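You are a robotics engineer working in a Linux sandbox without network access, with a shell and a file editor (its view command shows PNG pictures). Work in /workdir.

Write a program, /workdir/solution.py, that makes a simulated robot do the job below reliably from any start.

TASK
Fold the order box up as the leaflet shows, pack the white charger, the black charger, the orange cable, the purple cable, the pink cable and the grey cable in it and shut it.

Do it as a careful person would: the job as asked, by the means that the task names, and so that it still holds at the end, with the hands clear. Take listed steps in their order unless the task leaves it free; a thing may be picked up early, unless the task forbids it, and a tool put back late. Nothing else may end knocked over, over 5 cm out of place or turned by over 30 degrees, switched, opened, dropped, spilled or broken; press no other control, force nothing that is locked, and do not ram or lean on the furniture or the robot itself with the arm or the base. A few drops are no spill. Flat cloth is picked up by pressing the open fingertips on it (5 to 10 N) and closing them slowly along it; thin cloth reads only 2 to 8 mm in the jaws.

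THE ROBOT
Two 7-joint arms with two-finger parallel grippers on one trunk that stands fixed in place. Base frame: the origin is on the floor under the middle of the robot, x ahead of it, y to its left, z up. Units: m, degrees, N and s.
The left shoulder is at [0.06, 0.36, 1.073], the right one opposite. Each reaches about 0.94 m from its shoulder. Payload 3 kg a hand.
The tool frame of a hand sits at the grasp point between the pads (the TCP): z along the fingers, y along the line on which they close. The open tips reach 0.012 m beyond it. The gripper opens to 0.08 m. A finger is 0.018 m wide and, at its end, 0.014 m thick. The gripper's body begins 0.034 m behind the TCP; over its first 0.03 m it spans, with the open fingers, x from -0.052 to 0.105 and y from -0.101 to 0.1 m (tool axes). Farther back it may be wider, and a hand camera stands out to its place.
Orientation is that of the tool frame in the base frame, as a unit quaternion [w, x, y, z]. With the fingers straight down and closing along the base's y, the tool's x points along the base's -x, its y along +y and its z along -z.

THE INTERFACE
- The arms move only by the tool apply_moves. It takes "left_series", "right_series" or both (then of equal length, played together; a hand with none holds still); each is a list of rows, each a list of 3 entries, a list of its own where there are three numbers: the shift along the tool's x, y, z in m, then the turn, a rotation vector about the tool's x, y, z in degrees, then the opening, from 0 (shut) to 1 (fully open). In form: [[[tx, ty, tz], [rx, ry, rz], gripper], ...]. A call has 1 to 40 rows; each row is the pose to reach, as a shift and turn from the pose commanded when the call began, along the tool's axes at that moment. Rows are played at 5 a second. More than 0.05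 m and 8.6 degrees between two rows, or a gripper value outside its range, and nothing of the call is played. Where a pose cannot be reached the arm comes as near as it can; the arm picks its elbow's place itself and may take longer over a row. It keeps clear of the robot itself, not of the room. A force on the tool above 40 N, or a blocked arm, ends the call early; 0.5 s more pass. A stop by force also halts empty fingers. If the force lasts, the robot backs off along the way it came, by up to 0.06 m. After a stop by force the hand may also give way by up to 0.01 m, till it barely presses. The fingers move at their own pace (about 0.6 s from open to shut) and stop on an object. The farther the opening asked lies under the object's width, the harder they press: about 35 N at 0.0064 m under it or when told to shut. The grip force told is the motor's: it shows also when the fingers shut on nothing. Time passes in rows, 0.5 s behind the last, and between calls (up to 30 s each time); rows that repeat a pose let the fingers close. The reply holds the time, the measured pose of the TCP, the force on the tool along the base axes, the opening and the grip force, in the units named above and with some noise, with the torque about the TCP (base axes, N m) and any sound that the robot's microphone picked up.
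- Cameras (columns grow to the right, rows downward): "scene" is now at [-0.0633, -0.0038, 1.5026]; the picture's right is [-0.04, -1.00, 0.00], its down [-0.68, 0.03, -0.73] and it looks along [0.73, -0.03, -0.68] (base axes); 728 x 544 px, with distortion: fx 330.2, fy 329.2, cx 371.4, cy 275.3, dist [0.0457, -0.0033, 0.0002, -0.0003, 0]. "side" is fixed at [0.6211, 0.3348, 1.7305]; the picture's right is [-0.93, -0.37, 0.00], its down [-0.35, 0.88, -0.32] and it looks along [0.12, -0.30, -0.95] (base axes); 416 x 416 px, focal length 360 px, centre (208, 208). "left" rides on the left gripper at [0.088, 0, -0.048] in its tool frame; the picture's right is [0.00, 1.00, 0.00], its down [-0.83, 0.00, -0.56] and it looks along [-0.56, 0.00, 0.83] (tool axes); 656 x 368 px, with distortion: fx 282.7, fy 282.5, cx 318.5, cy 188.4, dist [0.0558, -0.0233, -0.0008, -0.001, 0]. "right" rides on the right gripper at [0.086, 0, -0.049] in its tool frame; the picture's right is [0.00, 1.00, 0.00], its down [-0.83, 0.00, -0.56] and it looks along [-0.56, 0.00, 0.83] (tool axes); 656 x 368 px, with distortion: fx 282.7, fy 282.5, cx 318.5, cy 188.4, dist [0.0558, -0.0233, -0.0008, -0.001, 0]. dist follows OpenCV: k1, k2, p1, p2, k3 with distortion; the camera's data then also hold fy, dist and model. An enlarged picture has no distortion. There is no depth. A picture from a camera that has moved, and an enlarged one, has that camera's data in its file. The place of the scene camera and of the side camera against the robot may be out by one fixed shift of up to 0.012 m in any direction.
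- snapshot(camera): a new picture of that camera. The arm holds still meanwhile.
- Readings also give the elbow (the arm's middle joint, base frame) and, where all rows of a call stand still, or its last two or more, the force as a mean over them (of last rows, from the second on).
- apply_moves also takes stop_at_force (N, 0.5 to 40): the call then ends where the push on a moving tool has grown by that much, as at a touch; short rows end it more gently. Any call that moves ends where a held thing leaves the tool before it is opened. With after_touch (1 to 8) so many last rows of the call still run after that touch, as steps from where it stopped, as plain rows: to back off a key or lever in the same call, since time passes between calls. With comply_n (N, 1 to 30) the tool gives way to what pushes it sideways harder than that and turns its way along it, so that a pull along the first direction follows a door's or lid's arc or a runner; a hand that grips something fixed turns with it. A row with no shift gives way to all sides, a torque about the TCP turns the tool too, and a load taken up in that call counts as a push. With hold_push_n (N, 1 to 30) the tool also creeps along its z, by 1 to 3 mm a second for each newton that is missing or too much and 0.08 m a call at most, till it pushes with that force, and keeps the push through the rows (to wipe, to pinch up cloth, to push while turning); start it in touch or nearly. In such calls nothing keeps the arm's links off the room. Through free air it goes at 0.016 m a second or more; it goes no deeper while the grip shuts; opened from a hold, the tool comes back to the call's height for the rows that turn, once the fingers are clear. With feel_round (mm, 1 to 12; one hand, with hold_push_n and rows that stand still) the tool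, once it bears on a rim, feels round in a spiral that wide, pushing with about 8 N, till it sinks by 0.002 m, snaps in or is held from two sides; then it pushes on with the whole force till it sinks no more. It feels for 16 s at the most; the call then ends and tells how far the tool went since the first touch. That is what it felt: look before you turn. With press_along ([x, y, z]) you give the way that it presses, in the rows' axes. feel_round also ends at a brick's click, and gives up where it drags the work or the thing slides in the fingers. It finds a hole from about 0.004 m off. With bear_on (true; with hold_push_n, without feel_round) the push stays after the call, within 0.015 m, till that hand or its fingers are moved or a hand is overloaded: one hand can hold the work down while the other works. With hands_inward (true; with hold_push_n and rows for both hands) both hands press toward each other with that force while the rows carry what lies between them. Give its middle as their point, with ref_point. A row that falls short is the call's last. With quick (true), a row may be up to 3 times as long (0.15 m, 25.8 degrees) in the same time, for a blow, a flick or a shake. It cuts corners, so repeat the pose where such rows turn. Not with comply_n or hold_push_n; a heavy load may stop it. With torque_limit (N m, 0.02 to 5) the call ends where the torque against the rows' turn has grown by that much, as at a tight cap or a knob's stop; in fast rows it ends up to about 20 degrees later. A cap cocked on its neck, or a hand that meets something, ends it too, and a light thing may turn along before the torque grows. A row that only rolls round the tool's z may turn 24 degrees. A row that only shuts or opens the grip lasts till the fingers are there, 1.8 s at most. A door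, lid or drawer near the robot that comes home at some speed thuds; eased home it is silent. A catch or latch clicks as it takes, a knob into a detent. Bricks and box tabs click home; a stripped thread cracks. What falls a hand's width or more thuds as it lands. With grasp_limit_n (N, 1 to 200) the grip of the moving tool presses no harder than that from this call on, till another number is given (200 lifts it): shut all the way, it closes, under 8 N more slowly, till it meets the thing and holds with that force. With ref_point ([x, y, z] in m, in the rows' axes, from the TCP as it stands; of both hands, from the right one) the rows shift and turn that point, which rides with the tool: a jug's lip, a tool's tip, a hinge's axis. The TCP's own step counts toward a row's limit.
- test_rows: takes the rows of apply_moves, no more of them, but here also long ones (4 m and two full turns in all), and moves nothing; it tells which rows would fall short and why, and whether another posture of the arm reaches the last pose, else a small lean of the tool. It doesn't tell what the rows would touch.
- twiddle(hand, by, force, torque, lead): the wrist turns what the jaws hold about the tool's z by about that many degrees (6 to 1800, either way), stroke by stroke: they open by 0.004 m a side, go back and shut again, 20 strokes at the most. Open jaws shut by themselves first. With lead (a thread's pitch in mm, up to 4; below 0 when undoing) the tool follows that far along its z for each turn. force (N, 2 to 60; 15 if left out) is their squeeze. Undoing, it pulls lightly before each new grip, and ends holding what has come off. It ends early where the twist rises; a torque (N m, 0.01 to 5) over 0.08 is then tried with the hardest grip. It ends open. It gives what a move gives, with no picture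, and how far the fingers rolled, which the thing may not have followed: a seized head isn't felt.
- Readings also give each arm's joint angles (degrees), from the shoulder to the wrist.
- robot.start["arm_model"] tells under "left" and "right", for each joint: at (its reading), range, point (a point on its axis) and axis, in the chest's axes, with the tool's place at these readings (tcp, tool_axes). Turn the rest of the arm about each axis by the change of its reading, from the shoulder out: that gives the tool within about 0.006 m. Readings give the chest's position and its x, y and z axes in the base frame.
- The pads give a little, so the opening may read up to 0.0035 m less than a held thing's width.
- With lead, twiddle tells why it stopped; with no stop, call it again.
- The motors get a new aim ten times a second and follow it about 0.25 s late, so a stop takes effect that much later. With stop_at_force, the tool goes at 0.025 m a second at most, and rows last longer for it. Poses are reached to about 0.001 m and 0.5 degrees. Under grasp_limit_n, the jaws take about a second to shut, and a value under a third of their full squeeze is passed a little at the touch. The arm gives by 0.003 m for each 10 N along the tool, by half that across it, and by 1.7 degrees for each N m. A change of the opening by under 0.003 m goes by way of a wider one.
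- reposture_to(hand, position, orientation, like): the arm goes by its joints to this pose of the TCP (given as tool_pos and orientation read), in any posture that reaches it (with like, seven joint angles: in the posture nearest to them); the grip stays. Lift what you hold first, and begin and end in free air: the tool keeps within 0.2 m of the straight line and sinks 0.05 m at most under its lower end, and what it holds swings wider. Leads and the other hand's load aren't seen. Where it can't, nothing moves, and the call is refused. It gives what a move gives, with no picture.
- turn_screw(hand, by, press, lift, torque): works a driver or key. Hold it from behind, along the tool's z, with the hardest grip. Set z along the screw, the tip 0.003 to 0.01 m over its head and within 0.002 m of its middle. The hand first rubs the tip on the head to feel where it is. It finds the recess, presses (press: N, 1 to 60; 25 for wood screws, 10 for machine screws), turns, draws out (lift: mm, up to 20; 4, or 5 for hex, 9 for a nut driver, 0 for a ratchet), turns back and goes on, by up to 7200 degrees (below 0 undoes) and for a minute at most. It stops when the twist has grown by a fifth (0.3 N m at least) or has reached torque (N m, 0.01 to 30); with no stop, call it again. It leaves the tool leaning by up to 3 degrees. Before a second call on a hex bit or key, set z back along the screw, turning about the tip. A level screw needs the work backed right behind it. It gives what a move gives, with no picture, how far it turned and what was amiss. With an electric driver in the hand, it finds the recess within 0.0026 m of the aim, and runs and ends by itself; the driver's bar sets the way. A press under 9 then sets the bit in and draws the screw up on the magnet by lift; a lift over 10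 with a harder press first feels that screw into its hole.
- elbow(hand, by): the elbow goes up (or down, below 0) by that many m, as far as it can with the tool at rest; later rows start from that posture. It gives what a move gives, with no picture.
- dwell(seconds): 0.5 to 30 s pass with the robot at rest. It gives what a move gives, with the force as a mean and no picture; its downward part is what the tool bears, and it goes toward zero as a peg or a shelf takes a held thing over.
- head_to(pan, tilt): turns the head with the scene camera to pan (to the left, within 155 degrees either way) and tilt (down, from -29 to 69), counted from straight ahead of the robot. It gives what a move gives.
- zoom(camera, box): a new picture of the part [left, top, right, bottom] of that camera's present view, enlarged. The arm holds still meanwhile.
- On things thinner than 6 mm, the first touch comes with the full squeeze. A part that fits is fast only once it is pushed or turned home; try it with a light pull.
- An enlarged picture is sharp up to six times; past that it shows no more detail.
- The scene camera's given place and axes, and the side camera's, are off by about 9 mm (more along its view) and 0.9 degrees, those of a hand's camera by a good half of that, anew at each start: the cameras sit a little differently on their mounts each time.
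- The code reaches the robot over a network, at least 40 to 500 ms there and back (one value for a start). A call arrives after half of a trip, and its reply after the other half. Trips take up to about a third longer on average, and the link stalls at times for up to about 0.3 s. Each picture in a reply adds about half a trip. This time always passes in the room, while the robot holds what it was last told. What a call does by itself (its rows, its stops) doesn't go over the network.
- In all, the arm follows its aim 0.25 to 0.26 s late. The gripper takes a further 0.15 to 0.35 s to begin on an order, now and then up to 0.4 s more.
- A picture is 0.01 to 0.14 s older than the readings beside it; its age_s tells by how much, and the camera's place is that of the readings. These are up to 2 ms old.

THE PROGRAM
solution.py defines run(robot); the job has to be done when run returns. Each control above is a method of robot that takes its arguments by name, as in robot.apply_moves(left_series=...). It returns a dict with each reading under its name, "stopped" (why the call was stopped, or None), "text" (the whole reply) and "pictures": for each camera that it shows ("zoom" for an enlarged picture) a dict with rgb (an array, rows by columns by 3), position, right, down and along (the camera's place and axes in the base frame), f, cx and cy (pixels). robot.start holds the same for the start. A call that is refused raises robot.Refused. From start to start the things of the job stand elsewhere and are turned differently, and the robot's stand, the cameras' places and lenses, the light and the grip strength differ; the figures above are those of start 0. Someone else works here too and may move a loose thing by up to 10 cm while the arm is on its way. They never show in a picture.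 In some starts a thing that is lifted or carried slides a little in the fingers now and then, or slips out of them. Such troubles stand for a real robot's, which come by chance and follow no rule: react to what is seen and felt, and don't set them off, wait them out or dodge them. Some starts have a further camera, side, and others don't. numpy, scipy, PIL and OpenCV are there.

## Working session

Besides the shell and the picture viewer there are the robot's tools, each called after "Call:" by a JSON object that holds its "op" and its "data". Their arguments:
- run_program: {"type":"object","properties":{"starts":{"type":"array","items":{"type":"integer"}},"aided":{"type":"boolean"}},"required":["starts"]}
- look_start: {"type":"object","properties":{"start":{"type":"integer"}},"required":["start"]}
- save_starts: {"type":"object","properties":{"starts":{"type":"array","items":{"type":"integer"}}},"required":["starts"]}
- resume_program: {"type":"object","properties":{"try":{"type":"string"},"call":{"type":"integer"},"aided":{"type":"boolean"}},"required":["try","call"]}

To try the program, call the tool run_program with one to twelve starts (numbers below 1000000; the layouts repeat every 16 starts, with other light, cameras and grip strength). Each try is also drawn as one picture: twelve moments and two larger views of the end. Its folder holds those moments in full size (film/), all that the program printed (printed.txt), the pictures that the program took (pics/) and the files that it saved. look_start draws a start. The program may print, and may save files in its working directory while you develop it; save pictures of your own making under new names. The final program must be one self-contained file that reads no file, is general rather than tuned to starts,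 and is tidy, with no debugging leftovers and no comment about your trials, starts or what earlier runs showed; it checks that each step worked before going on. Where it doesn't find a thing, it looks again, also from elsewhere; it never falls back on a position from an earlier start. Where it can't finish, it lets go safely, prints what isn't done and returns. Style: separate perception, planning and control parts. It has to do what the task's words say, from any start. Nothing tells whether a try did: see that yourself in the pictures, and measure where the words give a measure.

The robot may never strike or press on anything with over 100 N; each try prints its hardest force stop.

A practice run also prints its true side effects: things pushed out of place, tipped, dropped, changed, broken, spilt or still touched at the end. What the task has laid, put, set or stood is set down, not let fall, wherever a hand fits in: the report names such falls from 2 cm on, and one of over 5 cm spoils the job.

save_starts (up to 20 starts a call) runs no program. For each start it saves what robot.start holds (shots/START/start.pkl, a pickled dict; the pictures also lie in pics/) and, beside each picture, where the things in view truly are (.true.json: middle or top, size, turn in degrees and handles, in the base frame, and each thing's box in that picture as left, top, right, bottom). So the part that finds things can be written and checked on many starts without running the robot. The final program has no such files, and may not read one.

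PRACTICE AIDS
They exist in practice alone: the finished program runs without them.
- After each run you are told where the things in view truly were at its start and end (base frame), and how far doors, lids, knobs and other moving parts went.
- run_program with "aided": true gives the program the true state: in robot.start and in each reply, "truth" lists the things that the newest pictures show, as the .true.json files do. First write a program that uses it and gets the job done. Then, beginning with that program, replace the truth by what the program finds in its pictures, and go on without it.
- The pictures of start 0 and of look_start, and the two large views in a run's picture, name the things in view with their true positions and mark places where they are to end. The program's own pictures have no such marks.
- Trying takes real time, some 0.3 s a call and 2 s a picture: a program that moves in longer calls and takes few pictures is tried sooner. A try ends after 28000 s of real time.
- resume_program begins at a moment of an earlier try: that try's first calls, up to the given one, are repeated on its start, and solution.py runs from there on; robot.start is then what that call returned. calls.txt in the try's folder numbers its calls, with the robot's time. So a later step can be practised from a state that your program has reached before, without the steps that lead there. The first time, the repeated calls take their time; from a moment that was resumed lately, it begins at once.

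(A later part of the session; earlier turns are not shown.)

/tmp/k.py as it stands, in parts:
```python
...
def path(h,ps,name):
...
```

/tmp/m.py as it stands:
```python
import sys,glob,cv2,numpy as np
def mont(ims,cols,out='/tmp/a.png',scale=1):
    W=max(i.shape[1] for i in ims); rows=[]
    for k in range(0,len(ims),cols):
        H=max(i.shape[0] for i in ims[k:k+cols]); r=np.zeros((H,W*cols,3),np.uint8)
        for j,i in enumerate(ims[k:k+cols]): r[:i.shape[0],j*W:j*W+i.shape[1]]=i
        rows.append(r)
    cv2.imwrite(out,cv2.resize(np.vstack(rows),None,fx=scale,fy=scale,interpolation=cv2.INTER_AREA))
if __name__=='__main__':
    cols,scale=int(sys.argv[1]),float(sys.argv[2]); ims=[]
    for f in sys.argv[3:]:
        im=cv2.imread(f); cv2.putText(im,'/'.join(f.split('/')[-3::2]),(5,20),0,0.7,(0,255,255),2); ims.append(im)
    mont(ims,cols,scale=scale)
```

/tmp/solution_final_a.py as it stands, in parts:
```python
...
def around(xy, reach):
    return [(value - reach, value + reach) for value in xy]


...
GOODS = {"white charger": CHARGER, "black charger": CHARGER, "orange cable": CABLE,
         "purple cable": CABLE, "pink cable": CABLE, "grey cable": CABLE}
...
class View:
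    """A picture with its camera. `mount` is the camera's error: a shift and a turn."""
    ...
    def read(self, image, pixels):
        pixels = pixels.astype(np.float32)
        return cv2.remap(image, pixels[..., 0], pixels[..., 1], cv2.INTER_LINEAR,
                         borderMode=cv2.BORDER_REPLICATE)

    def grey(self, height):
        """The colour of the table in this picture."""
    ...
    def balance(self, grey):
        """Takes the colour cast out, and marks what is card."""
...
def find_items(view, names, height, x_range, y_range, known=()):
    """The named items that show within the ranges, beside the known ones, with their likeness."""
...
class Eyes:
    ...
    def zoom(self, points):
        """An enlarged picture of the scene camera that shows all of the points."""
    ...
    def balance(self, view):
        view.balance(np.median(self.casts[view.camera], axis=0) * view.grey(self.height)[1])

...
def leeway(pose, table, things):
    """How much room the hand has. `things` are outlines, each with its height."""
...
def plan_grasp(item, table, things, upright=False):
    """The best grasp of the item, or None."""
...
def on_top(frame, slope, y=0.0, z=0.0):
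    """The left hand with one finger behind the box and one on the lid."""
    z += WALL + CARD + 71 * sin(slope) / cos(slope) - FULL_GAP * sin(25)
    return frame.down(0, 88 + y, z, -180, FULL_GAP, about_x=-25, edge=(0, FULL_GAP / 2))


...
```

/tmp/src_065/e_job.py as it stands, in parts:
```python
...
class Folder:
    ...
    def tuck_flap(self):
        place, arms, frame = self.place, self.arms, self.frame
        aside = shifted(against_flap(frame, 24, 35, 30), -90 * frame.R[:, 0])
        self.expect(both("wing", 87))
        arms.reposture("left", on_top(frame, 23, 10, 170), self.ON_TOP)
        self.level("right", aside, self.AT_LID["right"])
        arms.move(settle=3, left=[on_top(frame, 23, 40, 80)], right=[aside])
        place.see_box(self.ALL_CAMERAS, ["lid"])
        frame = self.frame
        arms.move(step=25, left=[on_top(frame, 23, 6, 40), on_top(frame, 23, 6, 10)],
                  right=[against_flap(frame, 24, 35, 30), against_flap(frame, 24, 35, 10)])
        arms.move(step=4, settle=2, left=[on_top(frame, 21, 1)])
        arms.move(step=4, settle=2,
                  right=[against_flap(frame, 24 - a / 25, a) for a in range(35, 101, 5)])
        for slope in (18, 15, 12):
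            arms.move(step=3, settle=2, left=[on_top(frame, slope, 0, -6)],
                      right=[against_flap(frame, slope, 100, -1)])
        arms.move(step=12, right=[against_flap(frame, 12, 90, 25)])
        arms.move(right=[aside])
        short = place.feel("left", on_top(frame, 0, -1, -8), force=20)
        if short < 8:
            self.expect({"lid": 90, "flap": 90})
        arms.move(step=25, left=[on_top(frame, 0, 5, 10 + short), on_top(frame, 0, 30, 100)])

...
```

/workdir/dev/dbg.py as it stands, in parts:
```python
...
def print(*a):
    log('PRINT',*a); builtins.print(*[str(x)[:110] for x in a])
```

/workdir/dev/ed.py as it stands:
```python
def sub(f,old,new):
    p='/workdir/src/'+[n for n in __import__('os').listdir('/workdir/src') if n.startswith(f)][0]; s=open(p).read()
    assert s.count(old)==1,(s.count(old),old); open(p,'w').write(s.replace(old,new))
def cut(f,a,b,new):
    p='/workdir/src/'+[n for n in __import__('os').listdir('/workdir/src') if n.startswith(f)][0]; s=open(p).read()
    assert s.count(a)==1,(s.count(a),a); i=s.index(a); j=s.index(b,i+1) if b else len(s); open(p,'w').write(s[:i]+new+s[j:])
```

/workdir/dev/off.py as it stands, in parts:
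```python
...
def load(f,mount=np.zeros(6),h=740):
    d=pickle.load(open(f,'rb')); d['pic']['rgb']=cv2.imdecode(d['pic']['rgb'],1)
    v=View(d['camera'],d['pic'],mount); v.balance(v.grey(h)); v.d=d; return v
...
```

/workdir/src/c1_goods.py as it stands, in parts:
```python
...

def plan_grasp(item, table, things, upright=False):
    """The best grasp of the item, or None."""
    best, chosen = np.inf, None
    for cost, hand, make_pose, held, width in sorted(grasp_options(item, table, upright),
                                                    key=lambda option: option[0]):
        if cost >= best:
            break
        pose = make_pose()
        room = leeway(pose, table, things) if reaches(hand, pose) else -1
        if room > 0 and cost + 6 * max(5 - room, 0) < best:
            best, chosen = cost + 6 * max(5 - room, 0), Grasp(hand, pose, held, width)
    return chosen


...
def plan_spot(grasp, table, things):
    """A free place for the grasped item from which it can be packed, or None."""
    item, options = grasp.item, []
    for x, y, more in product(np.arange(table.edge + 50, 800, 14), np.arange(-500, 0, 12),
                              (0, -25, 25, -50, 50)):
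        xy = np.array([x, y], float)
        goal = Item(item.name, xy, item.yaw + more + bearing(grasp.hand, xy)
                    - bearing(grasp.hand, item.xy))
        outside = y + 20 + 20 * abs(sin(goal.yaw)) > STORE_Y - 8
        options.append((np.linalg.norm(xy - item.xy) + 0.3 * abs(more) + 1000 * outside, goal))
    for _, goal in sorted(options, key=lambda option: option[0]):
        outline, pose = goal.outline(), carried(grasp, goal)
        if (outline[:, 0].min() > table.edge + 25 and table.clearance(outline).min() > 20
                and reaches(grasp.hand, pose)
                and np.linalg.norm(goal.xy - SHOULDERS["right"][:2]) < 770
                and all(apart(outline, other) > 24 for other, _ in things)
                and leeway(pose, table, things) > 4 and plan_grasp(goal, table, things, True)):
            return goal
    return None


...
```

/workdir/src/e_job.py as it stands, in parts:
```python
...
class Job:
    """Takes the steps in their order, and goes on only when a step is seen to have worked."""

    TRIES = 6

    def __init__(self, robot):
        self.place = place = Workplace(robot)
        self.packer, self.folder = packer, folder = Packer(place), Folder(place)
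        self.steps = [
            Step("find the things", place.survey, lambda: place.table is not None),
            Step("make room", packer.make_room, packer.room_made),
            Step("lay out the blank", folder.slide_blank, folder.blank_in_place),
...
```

View /tmp/a.png

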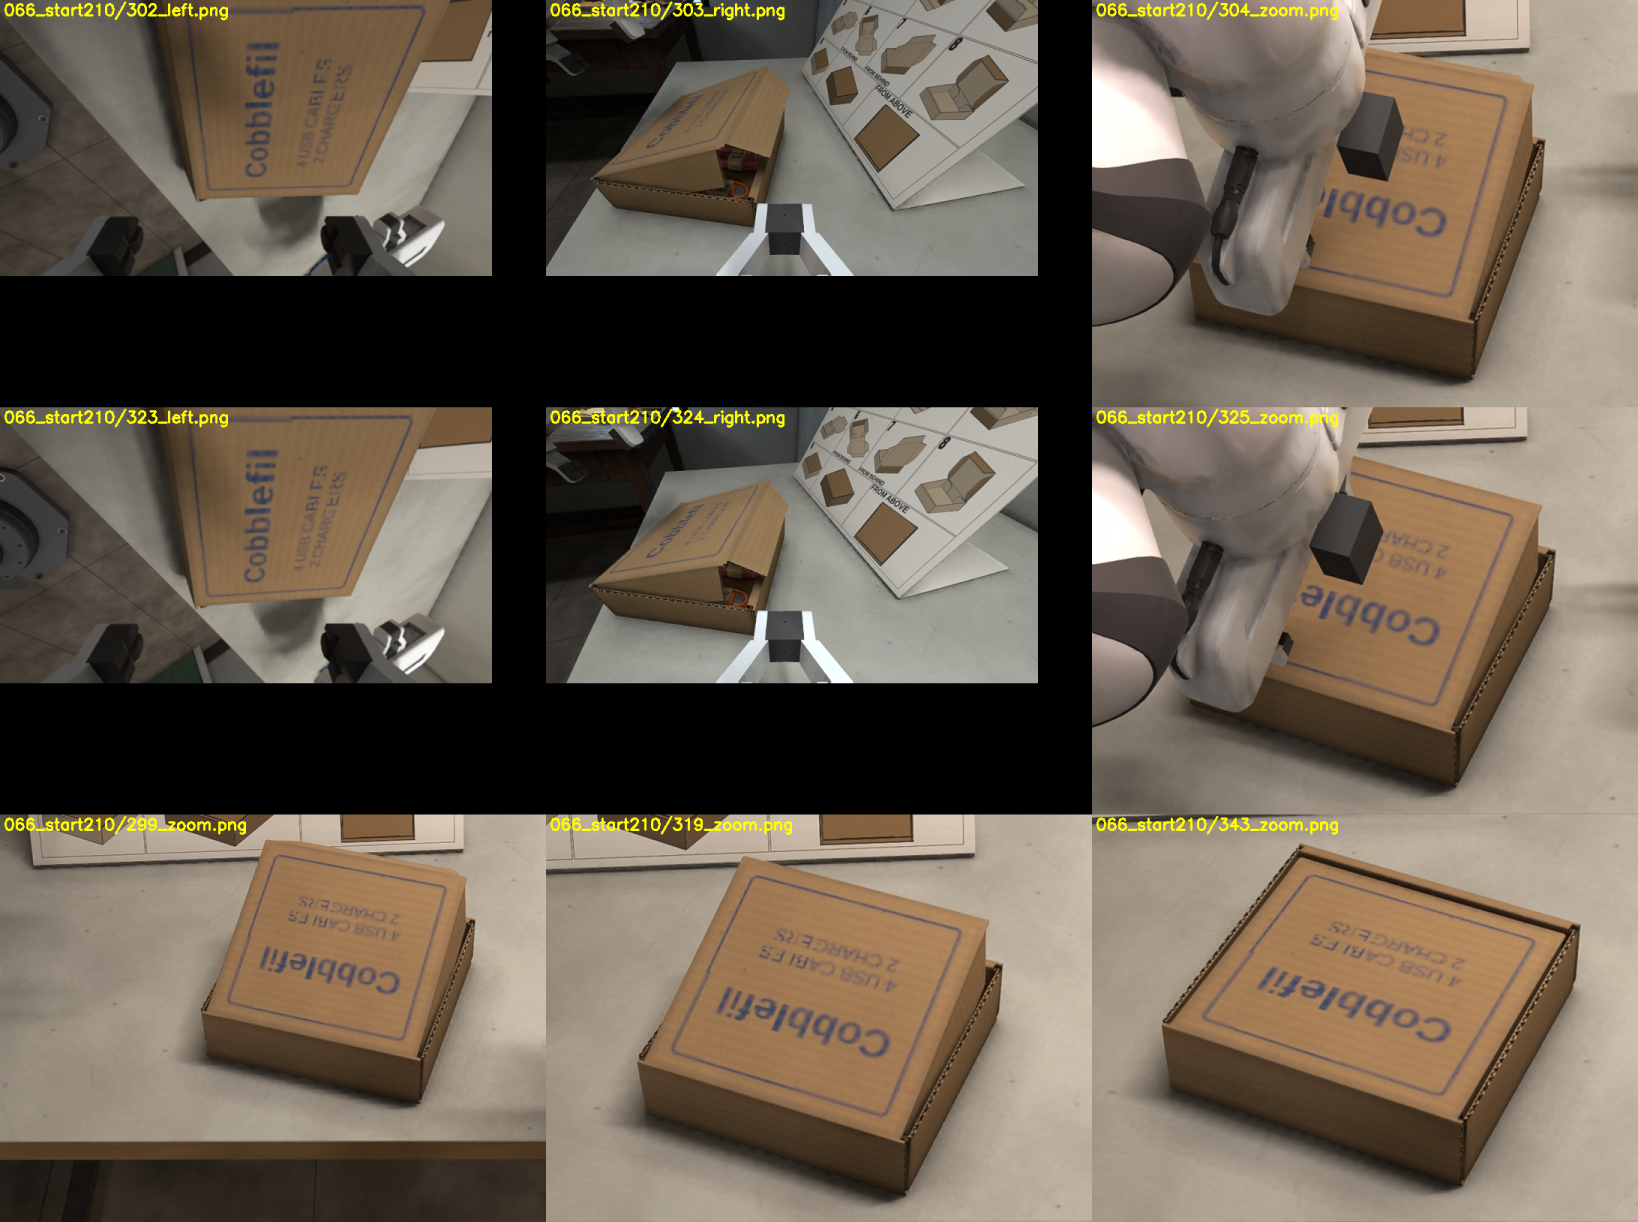

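```bash
cd /workdir && cat > solution.py <<'E'
def run(robot):
    s=robot.start
    print(s['text'][:1200])
    for c in ('left','right'):
        r=robot.snapshot(camera=c)
    r=robot.zoom(camera='scene',box=[300,200,420,290])
    for t in r['truth']:
        print({k:v for k,v in t.items() if k not in ('box','size','handles')})
E
cat dev/dbg.py
```

```text
import builtins, pickle, time
np.set_printoptions(precision=2,suppress=True,linewidth=220)
def log(*a):
    with open('log.txt','a') as f: builtins.print(*a,file=f)
SH={'left side':'LS','right side':'RS','left front ear':'LFE','right front ear':'RFE','left back ear':'LBE','right back ear':'RBE','front wall':'FW','wall top':'WT','inner wall':'IW','back wall':'BW','lid':'LID','left lid wing':'LW','right lid wing':'RW','lid flap':'FL'}
TRUTH={}
def note_truth(r):
    for t in r.get('truth') or []: TRUTH[t['name'].replace('order box ','')]=t
_call=Arms.call
COUNT=[0]
def dbg_call(self,control,**a):
    import sys
    r=_call(self,control,**a); note_truth(r); COUNT[0]+=1
    f=sys._getframe(1); names=[]
    while f is not None and len(names)<1:
        n=f.f_code.co_name
        if n not in('move','grip','call','reposture','snap','zoom','zoom_box','zoom_table','travel','feel','see_box','<listcomp>','<lambda>','run','<module>'): names.append(f'{n}:{f.f_lineno}')
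        f=f.f_back
    t={x['name'].replace('order box ',''):x for x in r.get('truth') or []}
    s=' '.join(f"{SH[n]}={t[n]['now']:.0f}" for n in SH if n in t and abs(t[n]['now'])>1.5)
    bx=TRUTH.get('order box'); hs=''
    B=Frame(bx['centre'][0]*1000,bx['centre'][1]*1000,740,bx['yaw']) if bx else Frame(0,0,740)
    if control in('snapshot','zoom'):
        key='zoom' if control=='zoom' else a['camera']
        p=dict(r['pictures'][key]); p['rgb']=cv2.imencode('.png',p['rgb'])[1]
        pickle.dump(dict(pic=p,camera=a['camera'],reply={k:v for k,v in self.reply.items() if k not in('pictures','truth','arm_model')},truth=dict(TRUTH),fresh=list(t),where=names),open(f"v{COUNT[0]:03d}_{a['camera']}.pkl",'wb'))
        hs=a['camera']
    else:
        for h in HANDS:
            F=self.force(h)
            if h+'_series' in a or a.get('hand')==h or np.linalg.norm(F)>2.5:
                hs+=f" {h[0]}:{','.join(f'{v:.0f}' for v in B.from_base(self.pose(h).p))} F{','.join(f'{v:.0f}' for v in B.R.T@F+0.0)} g{self.gap(h):.1f}"
                if control=='reposture_to' or JOINTS: hs+=' J'+','.join(f'{v:.0f}' for v in self.reply[h+"_joint angles"])
    box=f"B{B.xy[0]:.0f},{B.xy[1]:.0f},{B.yaw:.0f}"+(f" tilt{bx['tilt']}" if bx['tilt'] else '') if 'order box' in t else ''
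    log(f"{COUNT[0]} t{self.reply['time_s']:.0f} {'<'.join(names)} {box} {s} |{hs}".replace('-0,','0,').replace('-0 ','0 '))
    extra=[l for l in r['text'].split('\n') if not l.startswith(('left_','right_','chest','head','time','left joints allow','stops so far','right joints allow'))]
    if extra and control not in('snapshot','zoom'): log('    !!',[e[:220] for e in extra])
    return r
JOINTS=False
Arms.call=dbg_call
NM={('side',1):'right side',('side',-1):'left side',('wing',1):'right lid wing',('wing',-1):'left lid wing','back':'back wall','lid':'lid','flap':'lid flap','front':'front wall','rim':'wall top','inner':'inner wall',('ear',1,1):'right back ear',('ear',-1,1):'left back ear',('ear',1,-1):'right front ear',('ear',-1,-1):'left front ear'}
_fit=fit_box
def fit_box(views,box,hinges=(),*a,**k):
    b,q=_fit(views,box,hinges,*a,**k); t=TRUTH.get('order box'); e=''
    if t: e=f"err {((b.frame.xy-np.array(t['centre'][:2])*1000)@b.frame.R[:2,:2]).round(1)} {b.frame.yaw-t['yaw']:.1f}"
    log(f"    FIT {'+'.join(v.camera[0] for v in views)} q{q:.2f} {b.frame.origin.round(1)} {b.frame.yaw:.1f} {e}",' '.join(f"{SH[NM[h]]}:{b.folds[h]:.0f}/{TRUTH.get(NM[h],{}).get('now',-999):.0f}" for h in hinges))
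    pickle.dump(dict(o=b.frame.origin,yaw=b.frame.yaw,folds=b.folds,prior=(box.frame.origin,box.frame.yaw,box.folds)),open(f'fit{COUNT[0]:03d}.pk','wb'))
    return b,q
_find=find_items
def find_items(view,names,*a,**k):
    f=_find(view,names,*a,**k); s=''
    for n in names:
        if n not in f: s+=f' {n[:3]}:MISS'; continue
        it,sc=f[n]; t=TRUTH.get(n)
        s+=f' {n[:3]}:{sc:.2f}'+(f"{(it.xy+8.5*towards(it.yaw)*(it.kind is CHARGER)-np.array(t['centre'][:2])*1000).round()}{wrap(it.yaw-t['yaw'],360 if it.kind is CHARGER else 180):.0f}" if t else f'{it.xy.round()}')
    if names: log('    ITEMS',view.camera[0]+'C'*(view.ground is CARD_GROUND),s)
    return f
_view=Eyes._view
def dbg_view(self,camera,picture):
    pickle.dump(dict(self.mounts,height=self.height),open('cal.pk','wb')); return _view(self,camera,picture)
Eyes._view=dbg_view

def plain(job):
    p=job.place; t=p.table
    return dict(count=COUNT[0],left=len(job.steps),title=job.steps[0][0],mounts=p.eyes.mounts,casts=p.eyes.casts,height=p.eyes.height,box=(p.box.frame.origin,p.box.frame.yaw,p.box.folds),
        items={n:tuple(i) for n,i in p.items.items()},packed=set(job.packer.packed),told={h:tuple(q) for h,q in p.arms.told.items()},
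        table=None if t is None else (t.edge,t.room.astype(np.float16)),side=p.eyes.table_side,wide=p.eyes.wide and {k:v for k,v in p.eyes.wide.picture.items() if k!='rgb'},truth=TRUTH,
        extra={k:v for k,v in vars(job.folder).items() if k not in('place','arms','eyes')})
_attempt=Job.attempt
def dbg_attempt(self,step):
    title=step.title
    log(f'== {title} @{COUNT[0]}'); pickle.dump(plain(self),open(f'st{COUNT[0]:03d}.pk','wb'))
    if STOP and title.startswith(STOP): raise SystemExit
    return _attempt(self,step)
Job.attempt=dbg_attempt
STATE=None; STOP=None
def restore(robot):
    import base64,zlib
    d=pickle.loads(zlib.decompress(base64.b64decode(STATE))); COUNT[0]=d['count']; TRUTH.update(d['truth'])
    def init(self,call):
        self.call=call; self.table_side=d.get('side'); self.mounts,self.casts,self.height=d['mounts'],d['casts'],d['height']
        self.wide=View('scene',dict(d['wide'],rgb=np.zeros((544,728,3))),self.mounts['scene'])
    Eyes.__init__=init
    job=Job(robot); p=job.place; titles=[t.title for t in job.steps]
    job.steps=job.steps[titles.index(d['title']):] if d['title'] in titles else job.steps[-d['left']:]
    p.box=Box(Frame(*d['box'][0],d['box'][1]),d['box'][2]); p.items={n:Item(*i) for n,i in d['items'].items()}
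    job.packer.packed=set(d['packed']); p.items.update({n:Item(*i) for n,i in d['packed'].items()} if isinstance(d['packed'],dict) else {}); p.arms.told={h:Pose(*q) for h,q in d['told'].items()}
    vars(job.folder).update(d['extra'])
    t=p.table=Table.__new__(Table); t.frame=Frame(0,0,d['height']); t.plan=Plan((440,1100),(-620,520),3.0); t.edge,t.room=d['table'][0],d['table'][1].astype(float)
    return job
def main(job): job.run()
def run(robot):
    note_truth(robot.start)
    try: main(restore(robot) if STATE else Job(robot))
    except SystemExit: pass
    except Exception as e:
        import traceback; log('CRASH',' < '.join(f'{f.name}:{f.lineno}' for f in traceback.extract_tb(e.__traceback__)[::-1][:4]),repr(e)[:200]); builtins.print('CRASH',str(e)[:80])
def test(arms,**paths):
    n=max(len(p) for p in paths.values())
    r=arms.robot.test_rows(**{h+'_series':[arms._relative(h,p[min(i,len(p)-1)]) for i in range(n)] for h,p in paths.items()})
    return r['text']
def print(*a):
    log('PRINT',*a); builtins.print(*[str(x)[:110] for x in a])
```

Call:
{"op": "resume_program", "data": {"try": "066_start210", "call": 263, "aided": true}}

```text
start 210: the program ran to its end; ended at 719 s after 3 calls; force stops 1, the hardest at 41 N; side effects: order box lid is still touched; order box flap is still touched; picture: runs/067_start210/film.png
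truly, at the start (base frame, m): order box middle [0.726, 0.013, 0.741], turned 8.0 degrees; white charger middle [0.91, -0.201, 0.752], turned -64.0 degrees; order box inside top [0.725, 0.014, 0.743], turned 8.0 degrees; black charger middle [0.62, -0.296, 0.752], turned -2.0 degrees; orange cable middle [0.661, -0.453, 0.749], turned -118.0 degrees; purple cable middle [0.867, -0.306, 0.749], turned -79.0 degrees; pink cable middle [0.776, -0.293, 0.749], turned 168.0 degrees; grey cable middle [0.639, -0.378, 0.749], turned 163.0 degrees; order box left back ear middle [0.595, 0.106, 0.741], turned to 0.0 degrees (shut 90.0, open 0.0); order box left side middle [0.61, -0.004, 0.741], turned to 0.0 degrees (shut 90.0, open 0.0); order box left lid wing middle [0.589, 0.217, 0.741], turned to 0.0 degrees (shut 90.0, open 0.0); order box back wall middle [0.71, 0.123, 0.741], turned to -0.0 degrees (shut 90.0, open 0.0); order box left front ear middle [0.626, -0.115, 0.741], turned to -0.0 degrees (shut 90.0, open 0.0); order box lid middle [0.695, 0.229, 0.741], turned to 0.0 degrees (shut 90.0, open 0.0); order box front wall middle [0.742, -0.098, 0.741], turned to -0.0 degrees (shut 90.0, open 0.0); order box lid flap middle [0.68, 0.33, 0.741], turned to 0.0 degrees (shut 90.0, open 0.0)
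truly, at the end (base frame, m): order box middle [0.684, 0.034, 0.741], turned 73.0 degrees; white charger middle [0.736, 0.08, 0.755], turned -16.0 degrees; order box inside top [0.682, 0.035, 0.743], turned 73.0 degrees; black charger middle [0.658, 0.103, 0.755], turned -13.0 degrees; orange cable middle [0.7, -0.032, 0.752], turned 162.0 degrees; purple cable middle [0.629, -0.014, 0.752], turned -15.0 degrees; pink cable middle [0.716, 0.021, 0.752], turned 163.0 degrees; grey cable middle [0.642, 0.043, 0.752], turned 164.0 degrees; order box lid middle [0.673, 0.038, 0.818], turned to 72.9 degrees (shut 90.0, open 0.0); order box left front ear middle [0.745, -0.05, 0.767], turned to 89.6 degrees (shut 90.0, open 0.0); order box back wall middle [0.601, 0.061, 0.767], turned to 88.1 degrees (shut 90.0, open 0.0); order box lid flap middle [0.749, 0.014, 0.824], turned to 103.2 degrees (shut 90.0, open 0.0); order box wall top middle [0.764, 0.01, 0.792], turned to 77.7 degrees (shut 90.0, open 0.0); order box inner wall middle [0.76, 0.011, 0.768], turned to 101.3 degrees (shut 90.0, open 0.0); order box front wall middle [0.767, 0.009, 0.767], turned to 89.6 degrees (shut 90.0, open 0.0); order box left back ear middle [0.585, -0.002, 0.767], turned to 90.0 degrees (shut 90.0, open 0.0)
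truly, parts that move: order box left back ear turns from 90 (shut) to 0 (open) degrees: 0 at the start, -2.7 to 132.6 on the way, 90 at the end; order box left side turns from 90 (shut) to 0 (open) degrees: 0 at the start, 0 to 88.8 on the way, 88.6 at the end; order box left lid wing turns from 90 (shut) to 0 (open) degrees: 0 at the start, 0 to 98.9 on the way, 86.8 at the end; order box back wall turns from 90 (shut) to 0 (open) degrees: -0 at the start, -1 to 90.5 on the way, 88.1 at the end; order box left front ear turns from 90 (shut) to 0 (open) degrees: -0 at the start, -2.7 to 135.1 on the way, 89.6 at the end; order box lid turns from 90 (shut) to 0 (open) degrees: 0 at the start, 0 to 73.2 on the way, 72.9 at the end; order box front wall turns from 90 (shut) to 0 (open) degrees: -0 at the start, -0.1 to 90.3 on the way, 89.6 at the end; order box lid flap turns from 90 (shut) to 0 (open) degrees: 0 at the start, 0 to 110.6 on the way, 103.2 at the end
 so far: 1, the hardest at 41 N
stopped in row 5 (left hand): the force on the tool passed its limit at 41 N (the readings are from after the stop); the commanded pose is now the measured one
{'name': 'order box', 'centre': [0.684, 0.034, 0.741], 'yaw': 73.0, 'tilt': 0, 'foot_top_z': [0.74, 0.743]}
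{'name': 'white charger', 'centre': [0.736, 0.08, 0.755], 'yaw': -16.0, 'tilt': 0, 'foot_top_z': [0.743, 0.767]}
{'name': 'order box inside', 'top': [0.682, 0.035, 0.743], 'yaw': 73.0}
{'name': 'black charger', 'centre': [0.658, 0.103, 0.755], 'yaw': -13.0, 'tilt': 0, 'foot_top_z': [0.743, 0.767]}
{'name': 'orange cable', 'centre': [0.7, -0.032, 0.752], 'yaw': 162.0, 'tilt': 0, 'foot_top_z': [0.743, 0.761]}
{'name': 'purple cable', 'centre': [0.629, -0.014, 0.752], 'yaw': -15.0, 'tilt': 0, 'foot_top_z': [0.743, 0.761]}
{'name': 'pink cable', 'centre': [0.716, 0.021, 0.752], 'yaw': 163.0, 'tilt': 0, 'foot_top_z': [0.743, 0.761]}
{'name': 'grey cable', 'centre': [0.642, 0.043, 0.752], 'yaw': 164.0, 'tilt': 0, 'foot_top_z': [0.743, 0.761]}
{'name': 'order box lid', 'centre': [0.673, 0.038, 0.818], 'moves': 'turns', 'axis': [0.3, 0.95, 0.0], 'pivot': [0.6, 0.061, 0.791], 'now': 73.0, 'shut_open': [90.0, 0.0]}
{'name': 'order box left front ear', 'centre': [0.745, -0.05, 0.767], 'moves': 'turns', 'axis': [-0.01, -0.02, 1.0], 'pivot': [0.736, -0.078, 0.767], 'now': 89.6, 'shut_open': [90.0, 0.0]}
{'name': 'order box back wall', 'centre': [0.601, 0.061, 0.767], 'moves': 'turns', 'axis': [0.3, 0.95, 0.0], 'pivot': [0.601, 0.06, 0.741], 'now': 88.0, 'shut_open': [90.0, 0.0]}
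{'name': 'order box lid flap', 'centre': [0.749, 0.014, 0.824], 'moves': 'turns', 'axis': [0.3, 0.95, 0.0], 'pivot': [0.747, 0.015, 0.845], 'now': 103.2, 'shut_open': [90.0, 0.0]}
{'name': 'order box wall top', 'centre': [0.764, 0.01, 0.792], 'moves': 'turns', 'axis': [-0.3, -0.95, 0.0], 'pivot': [0.767, 0.008, 0.792], 'now': 77.7, 'shut_open': [90.0, 0.0]}
{'name': 'order box inner wall', 'centre': [0.76, 0.011, 0.768], 'moves': 'turns', 'axis': [-0.3, -0.95, 0.0], 'pivot': [0.761, 0.01, 0.793], 'now': 101.3, 'shut_open': [90.0, 0.0]}
{'name': 'order box front wall', 'centre': [0.767, 0.009, 0.767], 'moves': 'turns', 'axis': [-0.3, -0.95, 0.0], 'pivot': [0.767, 0.009, 0.742], 'now': 89.6, 'shut_open': [90.0, 0.0]}
{'name': 'order box left back ear', 'centre': [0.585, -0.002, 0.767], 'moves': 'turns', 'axis': [0.01, 0.02, -1.0], 'pivot': [0.577, -0.029, 0.767], 'now': 90.0, 'shut_open': [90.0, 0.0]}
```

```bash
cd /workdir && cp /tmp/solution_final_a.py solution.py; head -24 runs/067_start210/printed.txt | cut -c1-150 | grep -vE "chest|head|elbow"; ls runs/067_start210/pics | tail -12; python3 /tmp/m.py 2 1 $(ls runs/067_start210/pics/*.png | tail -3)
```

```text
time_s: 717.5
left_tool_pos: [0.6296, 0.0486, 0.8193]
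left_orientation: [0.161, 0.787, 0.583, 0.119]
left_force: [-2.4, -1.2, 8.4]
left_mean force: [-5.36, 7.79, 40.26]
left_ft_torque: [0.02, 0.27, 0.03]
left_finger_gap: 0.0797
left_grip_force: 0.0
left_joint angles: [4.6, 37.7, 20.5, 113.6, -62.8, 14.6, -29.2]
right_tool_pos: [0.7465, -0.0548, 0.813]
right_orientation: [-0.436, 0.563, 0.493, 0.501]
right_force: [1.4, -1.4, -0.3]
right_mean force: [2.53, -2.51, 2.62]
right_ft_torque: [0.02, -0.03, 0.01]
right_finger_gap: 0.0001
right_grip_force: 15.7
right_joint angles: [13.7, 60.4, -3.7, 81.6, 103.3, 75.1, 37.8]
left joints allow a turn about the tool's z of: [180.0, -240.0]
right joints allow a turn about the tool's z of: [80.0, -250.0]
311_left.json
311_left.png
312_right.json
312_right.png
313_zoom.json
313_zoom.png
```

View /tmp/a.png

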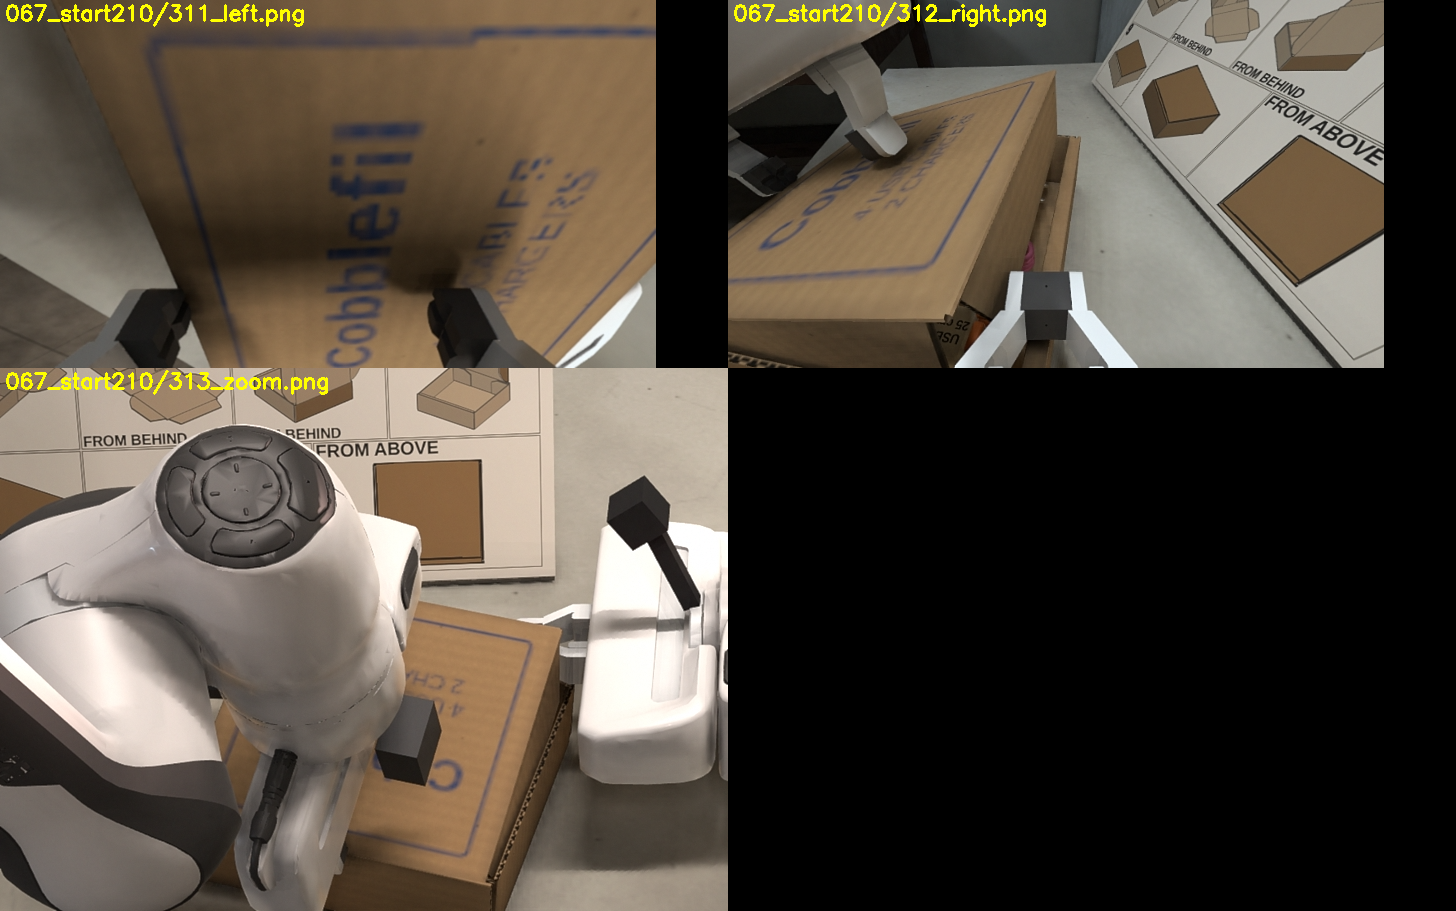

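```bash
cd /workdir && python3 - <<'E'
import sys; sys.path.insert(0,'dev')
from ed import *
sub('e_',"""left=[on_top(frame, 23, 6, 40), on_top(frame, 23, 6, 10)],""","""left=[on_top(frame, 23, 8, 40), on_top(frame, 23, 8, 10)],""")
sub('e_',"""left=[on_top(frame, 21, 1)])""","""left=[on_top(frame, 21, 8, -2)] * 2 + [on_top(frame, 21, 1)])""")
E
grep -n "on_top(frame, 21" src/e_job.py; awk 'length>100 {print FILENAME": "FNR}' src/*.py
cat > dev/ends.py <<'E'
import sys,glob,cv2,json,numpy as np
sys.path.insert(0,'/tmp'); from m import mont
ims=[]
for r in sorted(sum((glob.glob(f'/workdir/runs/{a}_*') for a in sys.argv[1:]),[])):
    ins=[f for f in sorted(glob.glob(r+'/pics/*_right.json')) if (lambda j:j['along'][2]<-0.8 and abs(j['position'][1]-0.07)<0.06 and 0.94<j['position'][2]<0.99)(json.load(open(f)))]
    a=cv2.imread(ins[-1].replace('.json','.png'))[10:270,190:470]
    b=cv2.resize(cv2.imread(sorted(glob.glob(r+'/pics/*_zoom.png'))[-1]),(348,260),interpolation=cv2.INTER_AREA)
    im=np.hstack([a,b]); cv2.putText(im,r.split('start')[-1],(5,20),0,0.7,(0,255,255),2); ims.append(im)
mont(ims,2 if len(ims)<9 else 3,scale=1 if len(ims)<9 else 0.85)
E
cp /tmp/m.py dev/m.py; sed -i "s#'/tmp'#'/workdir/dev'#" dev/ends.py; cat $(ls runs/066_start213/pics/*_right.json | tail -1) | head -c 400; python3 dev/ends.py 066
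```

```text
616:        arms.move(step=4, settle=2, left=[on_top(frame, 21, 8, -2)] * 2 + [on_top(frame, 21, 1)])
{"position": [0.737, -0.1911, 0.9658], "right": [0.9818, -0.19, -0.0001], "down": [-0.1243, -0.642, -0.7566], "along": [0.1436, 0.7429, -0.6539], "f": 282.7, "cx": 318.5, "cy": 188.4, "fy": 282.5, "dist": [0.0558, -0.0233, -0.0008, -0.001, 0], "model": "radial", "age_s": 0.045}
```

View /tmp/a.png

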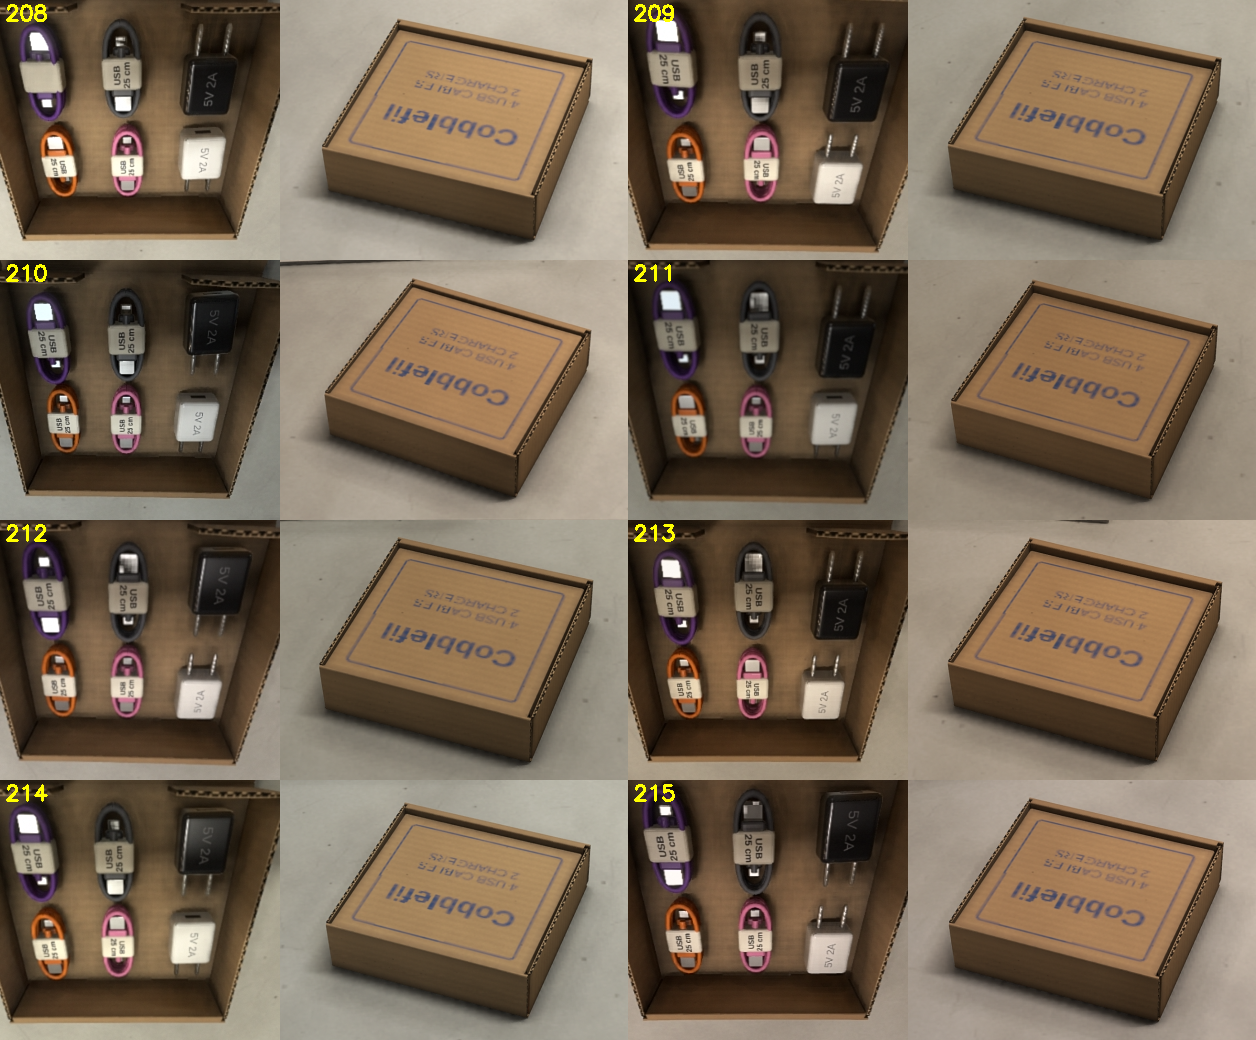

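```bash
cd /workdir && ls runs/066_start209/pics/*.png | head -60 | xargs -n1 basename | tr '\n' ' '; python3 /tmp/m.py 3 0.62 $(ls runs/066_start209/pics/*zoom.png | head -9 | tail -7)
```

```text
000_left.png 000_right.png 000_scene.png 000_side.png 003_scene.png 004_zoom.png 006_left.png 009_left.png 011_left.png 019_right.png 022_right.png 024_right.png 028_zoom.png 029_zoom.png 032_right.png 041_zoom.png 042_zoom.png 043_zoom.png 046_right.png 059_right.png 072_right.png 084_right.png 099_left.png 114_right.png 126_zoom.png 128_right.png 140_zoom.png 142_right.png 153_zoom.png 156_left.png 157_right.png 163_left.png 164_right.png 181_left.png 182_right.png 194_left.png 195_right.png 208_left.png 209_right.png 233_left.png 234_right.png 241_zoom.png 252_zoom.png 255_left.png 256_right.png 257_zoom.png 269_zoom.png 271_right.png 280_zoom.png 281_zoom.png 283_right.png 284_zoom.png 286_right.png 297_right.png 298_zoom.png 300_right.png 311_right.png 312_zoom.png 314_right.png 324_right.png 
```

View /tmp/a.png

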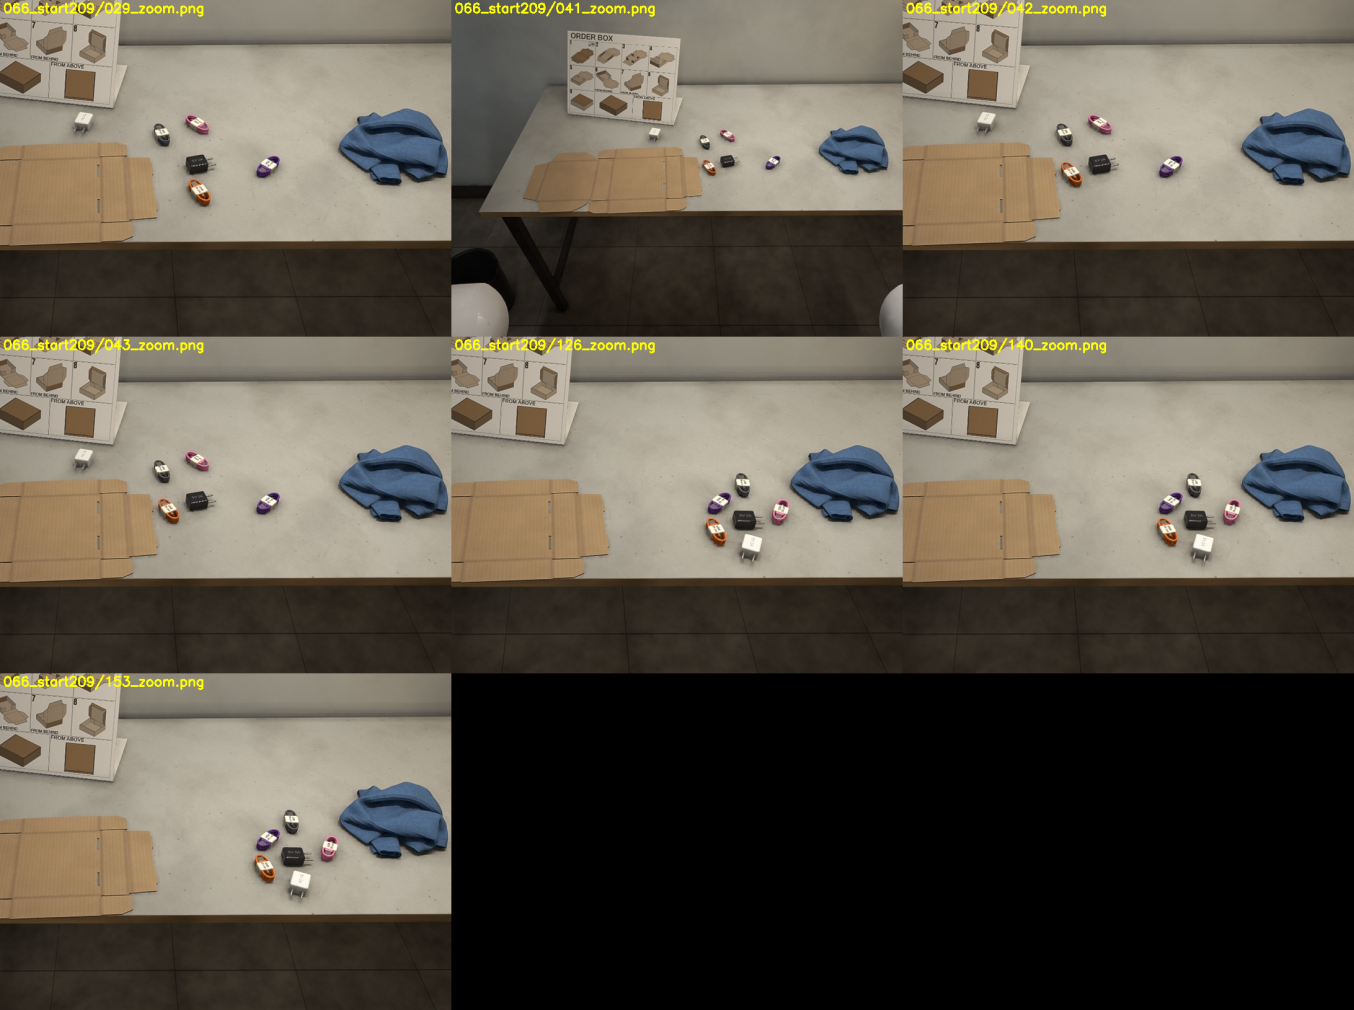

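```bash
cd /workdir && cat > /tmp/t1.py <<'E'
exec(open('/workdir/dev/off.py').read())
import json
def ld(f,cam,grey=None):
    p=json.load(open(f+'.json')); p['rgb']=cv2.imread(f+'.png')[:,:,::-1]
    v=View(cam,p,np.zeros(6)); v.balance(v.grey(740)); return v
R='/workdir/runs/066_start209/pics/'
for n in ('126','140','153'):
    v=ld(R+n+'_zoom','scene')
    f=find_items(v,list(GOODS),740,(540,1000),(-560,220))
    print(n,' '.join(f"{k[:3]}:{it.xy.round()},{it.yaw:.0f},{s:.2f}" for k,(it,s) in sorted(f.items())))
for n in ('128','142'):
    v=ld(R+n+'_right','right'); print(n,v.position)
    for k in f:
        g=find_items(v,[k],740,*around(f[k][0].xy,40))
        print('  ',[(k[:3],it.xy.round(),it.yaw,round(s,2)) for k,(it,s) in g.items()])
E
python3 /tmp/t1.py; P=runs/066_start209/pics; python3 dev/m.py 2 0.9 $P/128_right.png $P/142_right.png
```

```text
126 bla:[ 693. -350.],-92,0.82 gre:[ 803. -372.],175,0.85 ora:[ 663. -287.],11,0.80 pin:[ 720. -431.],152,0.80 pur:[ 746. -311.],133,0.83 whi:[ 620. -345.],160,0.76
140 bla:[ 693. -350.],-92,0.82 gre:[ 803. -372.],175,0.85 ora:[ 663. -287.],11,0.80 pin:[ 720. -431.],154,0.80 pur:[ 746. -311.],133,0.83 whi:[ 620. -345.],160,0.76
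153 bla:[ 693. -350.],-92,0.82 gre:[ 803. -372.],175,0.84 ora:[ 663. -287.],11,0.80 pin:[ 720. -432.],154,0.79 pur:[ 746. -311.],133,0.83 whi:[ 620. -345.],160,0.76
128 [ 563.4 -330.1  951.6]
   [('pur', array([ 741., -270.]), np.float64(133.0), 0.74)]
   [('gre', array([ 802., -337.]), np.float64(-4.0), 0.72)]
   [('pin', array([ 711., -401.]), np.float64(152.0), 0.67)]
   [('bla', array([ 684., -312.]), np.float64(-94.0), 0.75)]
   []
   [('whi', array([ 602., -310.]), np.float64(156.0), 0.65)]
142 [ 563.6 -328.9  951. ]
   [('pur', array([ 741., -270.]), np.float64(133.0), 0.74)]
   [('gre', array([ 802., -336.]), np.float64(-4.0), 0.71)]
   [('pin', array([ 711., -401.]), np.float64(154.0), 0.66)]
   [('bla', array([ 684., -312.]), np.float64(-94.0), 0.75)]
   []
   [('whi', array([ 601., -310.]), np.float64(157.0), 0.62)]
```

View /tmp/a.png

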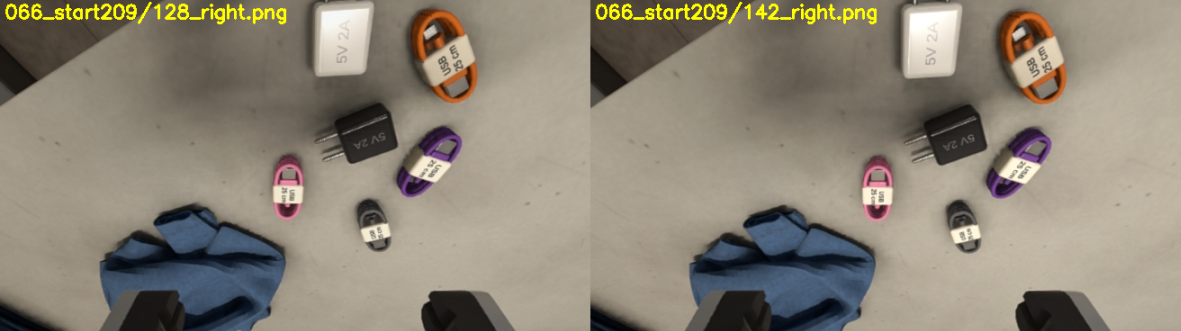

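```bash
cd /workdir && python3 - <<'E'
import sys; sys.path.insert(0,'dev')
from ed import *
sub('c1','''def plan_grasp(item, table, things, upright=False):
    """The best grasp of the item, or None."""''','''def plan_grasp(item, table, things, upright=False, margin=0.0):
    """The best grasp of the item that leaves the hand that margin, or None."""''')
sub('c1','if room > 0 and cost','if room > margin and cost')
sub('c1','''                and leeway(pose, table, things) > 4 and plan_grasp(goal, table, things, True)):''','''                and leeway(pose, table, things) > 4
                and plan_grasp(goal, table, things, upright=True, margin=3)):''')
sub('e_','TRIES = 6','TRIES = 8')
E
python3 - <<'E'
import glob,json,sys
sys.path.insert(0,'/workdir/dev'); from m import *
ims=[]
for s in (208,209,213):
    z=sorted(glob.glob(f'/workdir/runs/066_start{s}/pics/*_zoom.json')); fs=[json.load(open(f))['f'] for f in z]
    i=[k for k,f in enumerate(fs) if abs(f-fs[0])<0.06*fs[0]][-1]
    im=cv2.imread(z[i+1].replace('json','png'))[120:440,0:600]; cv2.putText(im,f'{s} {z[i+1][-13:-10]}',(5,20),0,0.7,(0,255,255),2); ims.append(im)
mont(ims,3,scale=0.75)
E
ls dev
```

```text
c1.py
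dbg.py
e1.py
e10.py
e11.py
e12.py
e13.py
e14.py
e2.py
e3.py
e4.py
e5.py
e6.py
e7.py
e8.py
e9.py
ed.py
ends
ends.py
j.py
kin.py
lay.py
layouts.pk
lg
lib0.py
lib1.py
m.py
mk
mont.py
off.py
st.py
t.py
t10.py
t11.py
t12.py
t13.py
t14.py
t15.py
t16.py
t17.py
t2.py
t3.py
t4.py
t5.py
t6.py
t7.py
t8.py
t9.py
vf.py
vis.py
vw.py
x1.py
xrec.py
```

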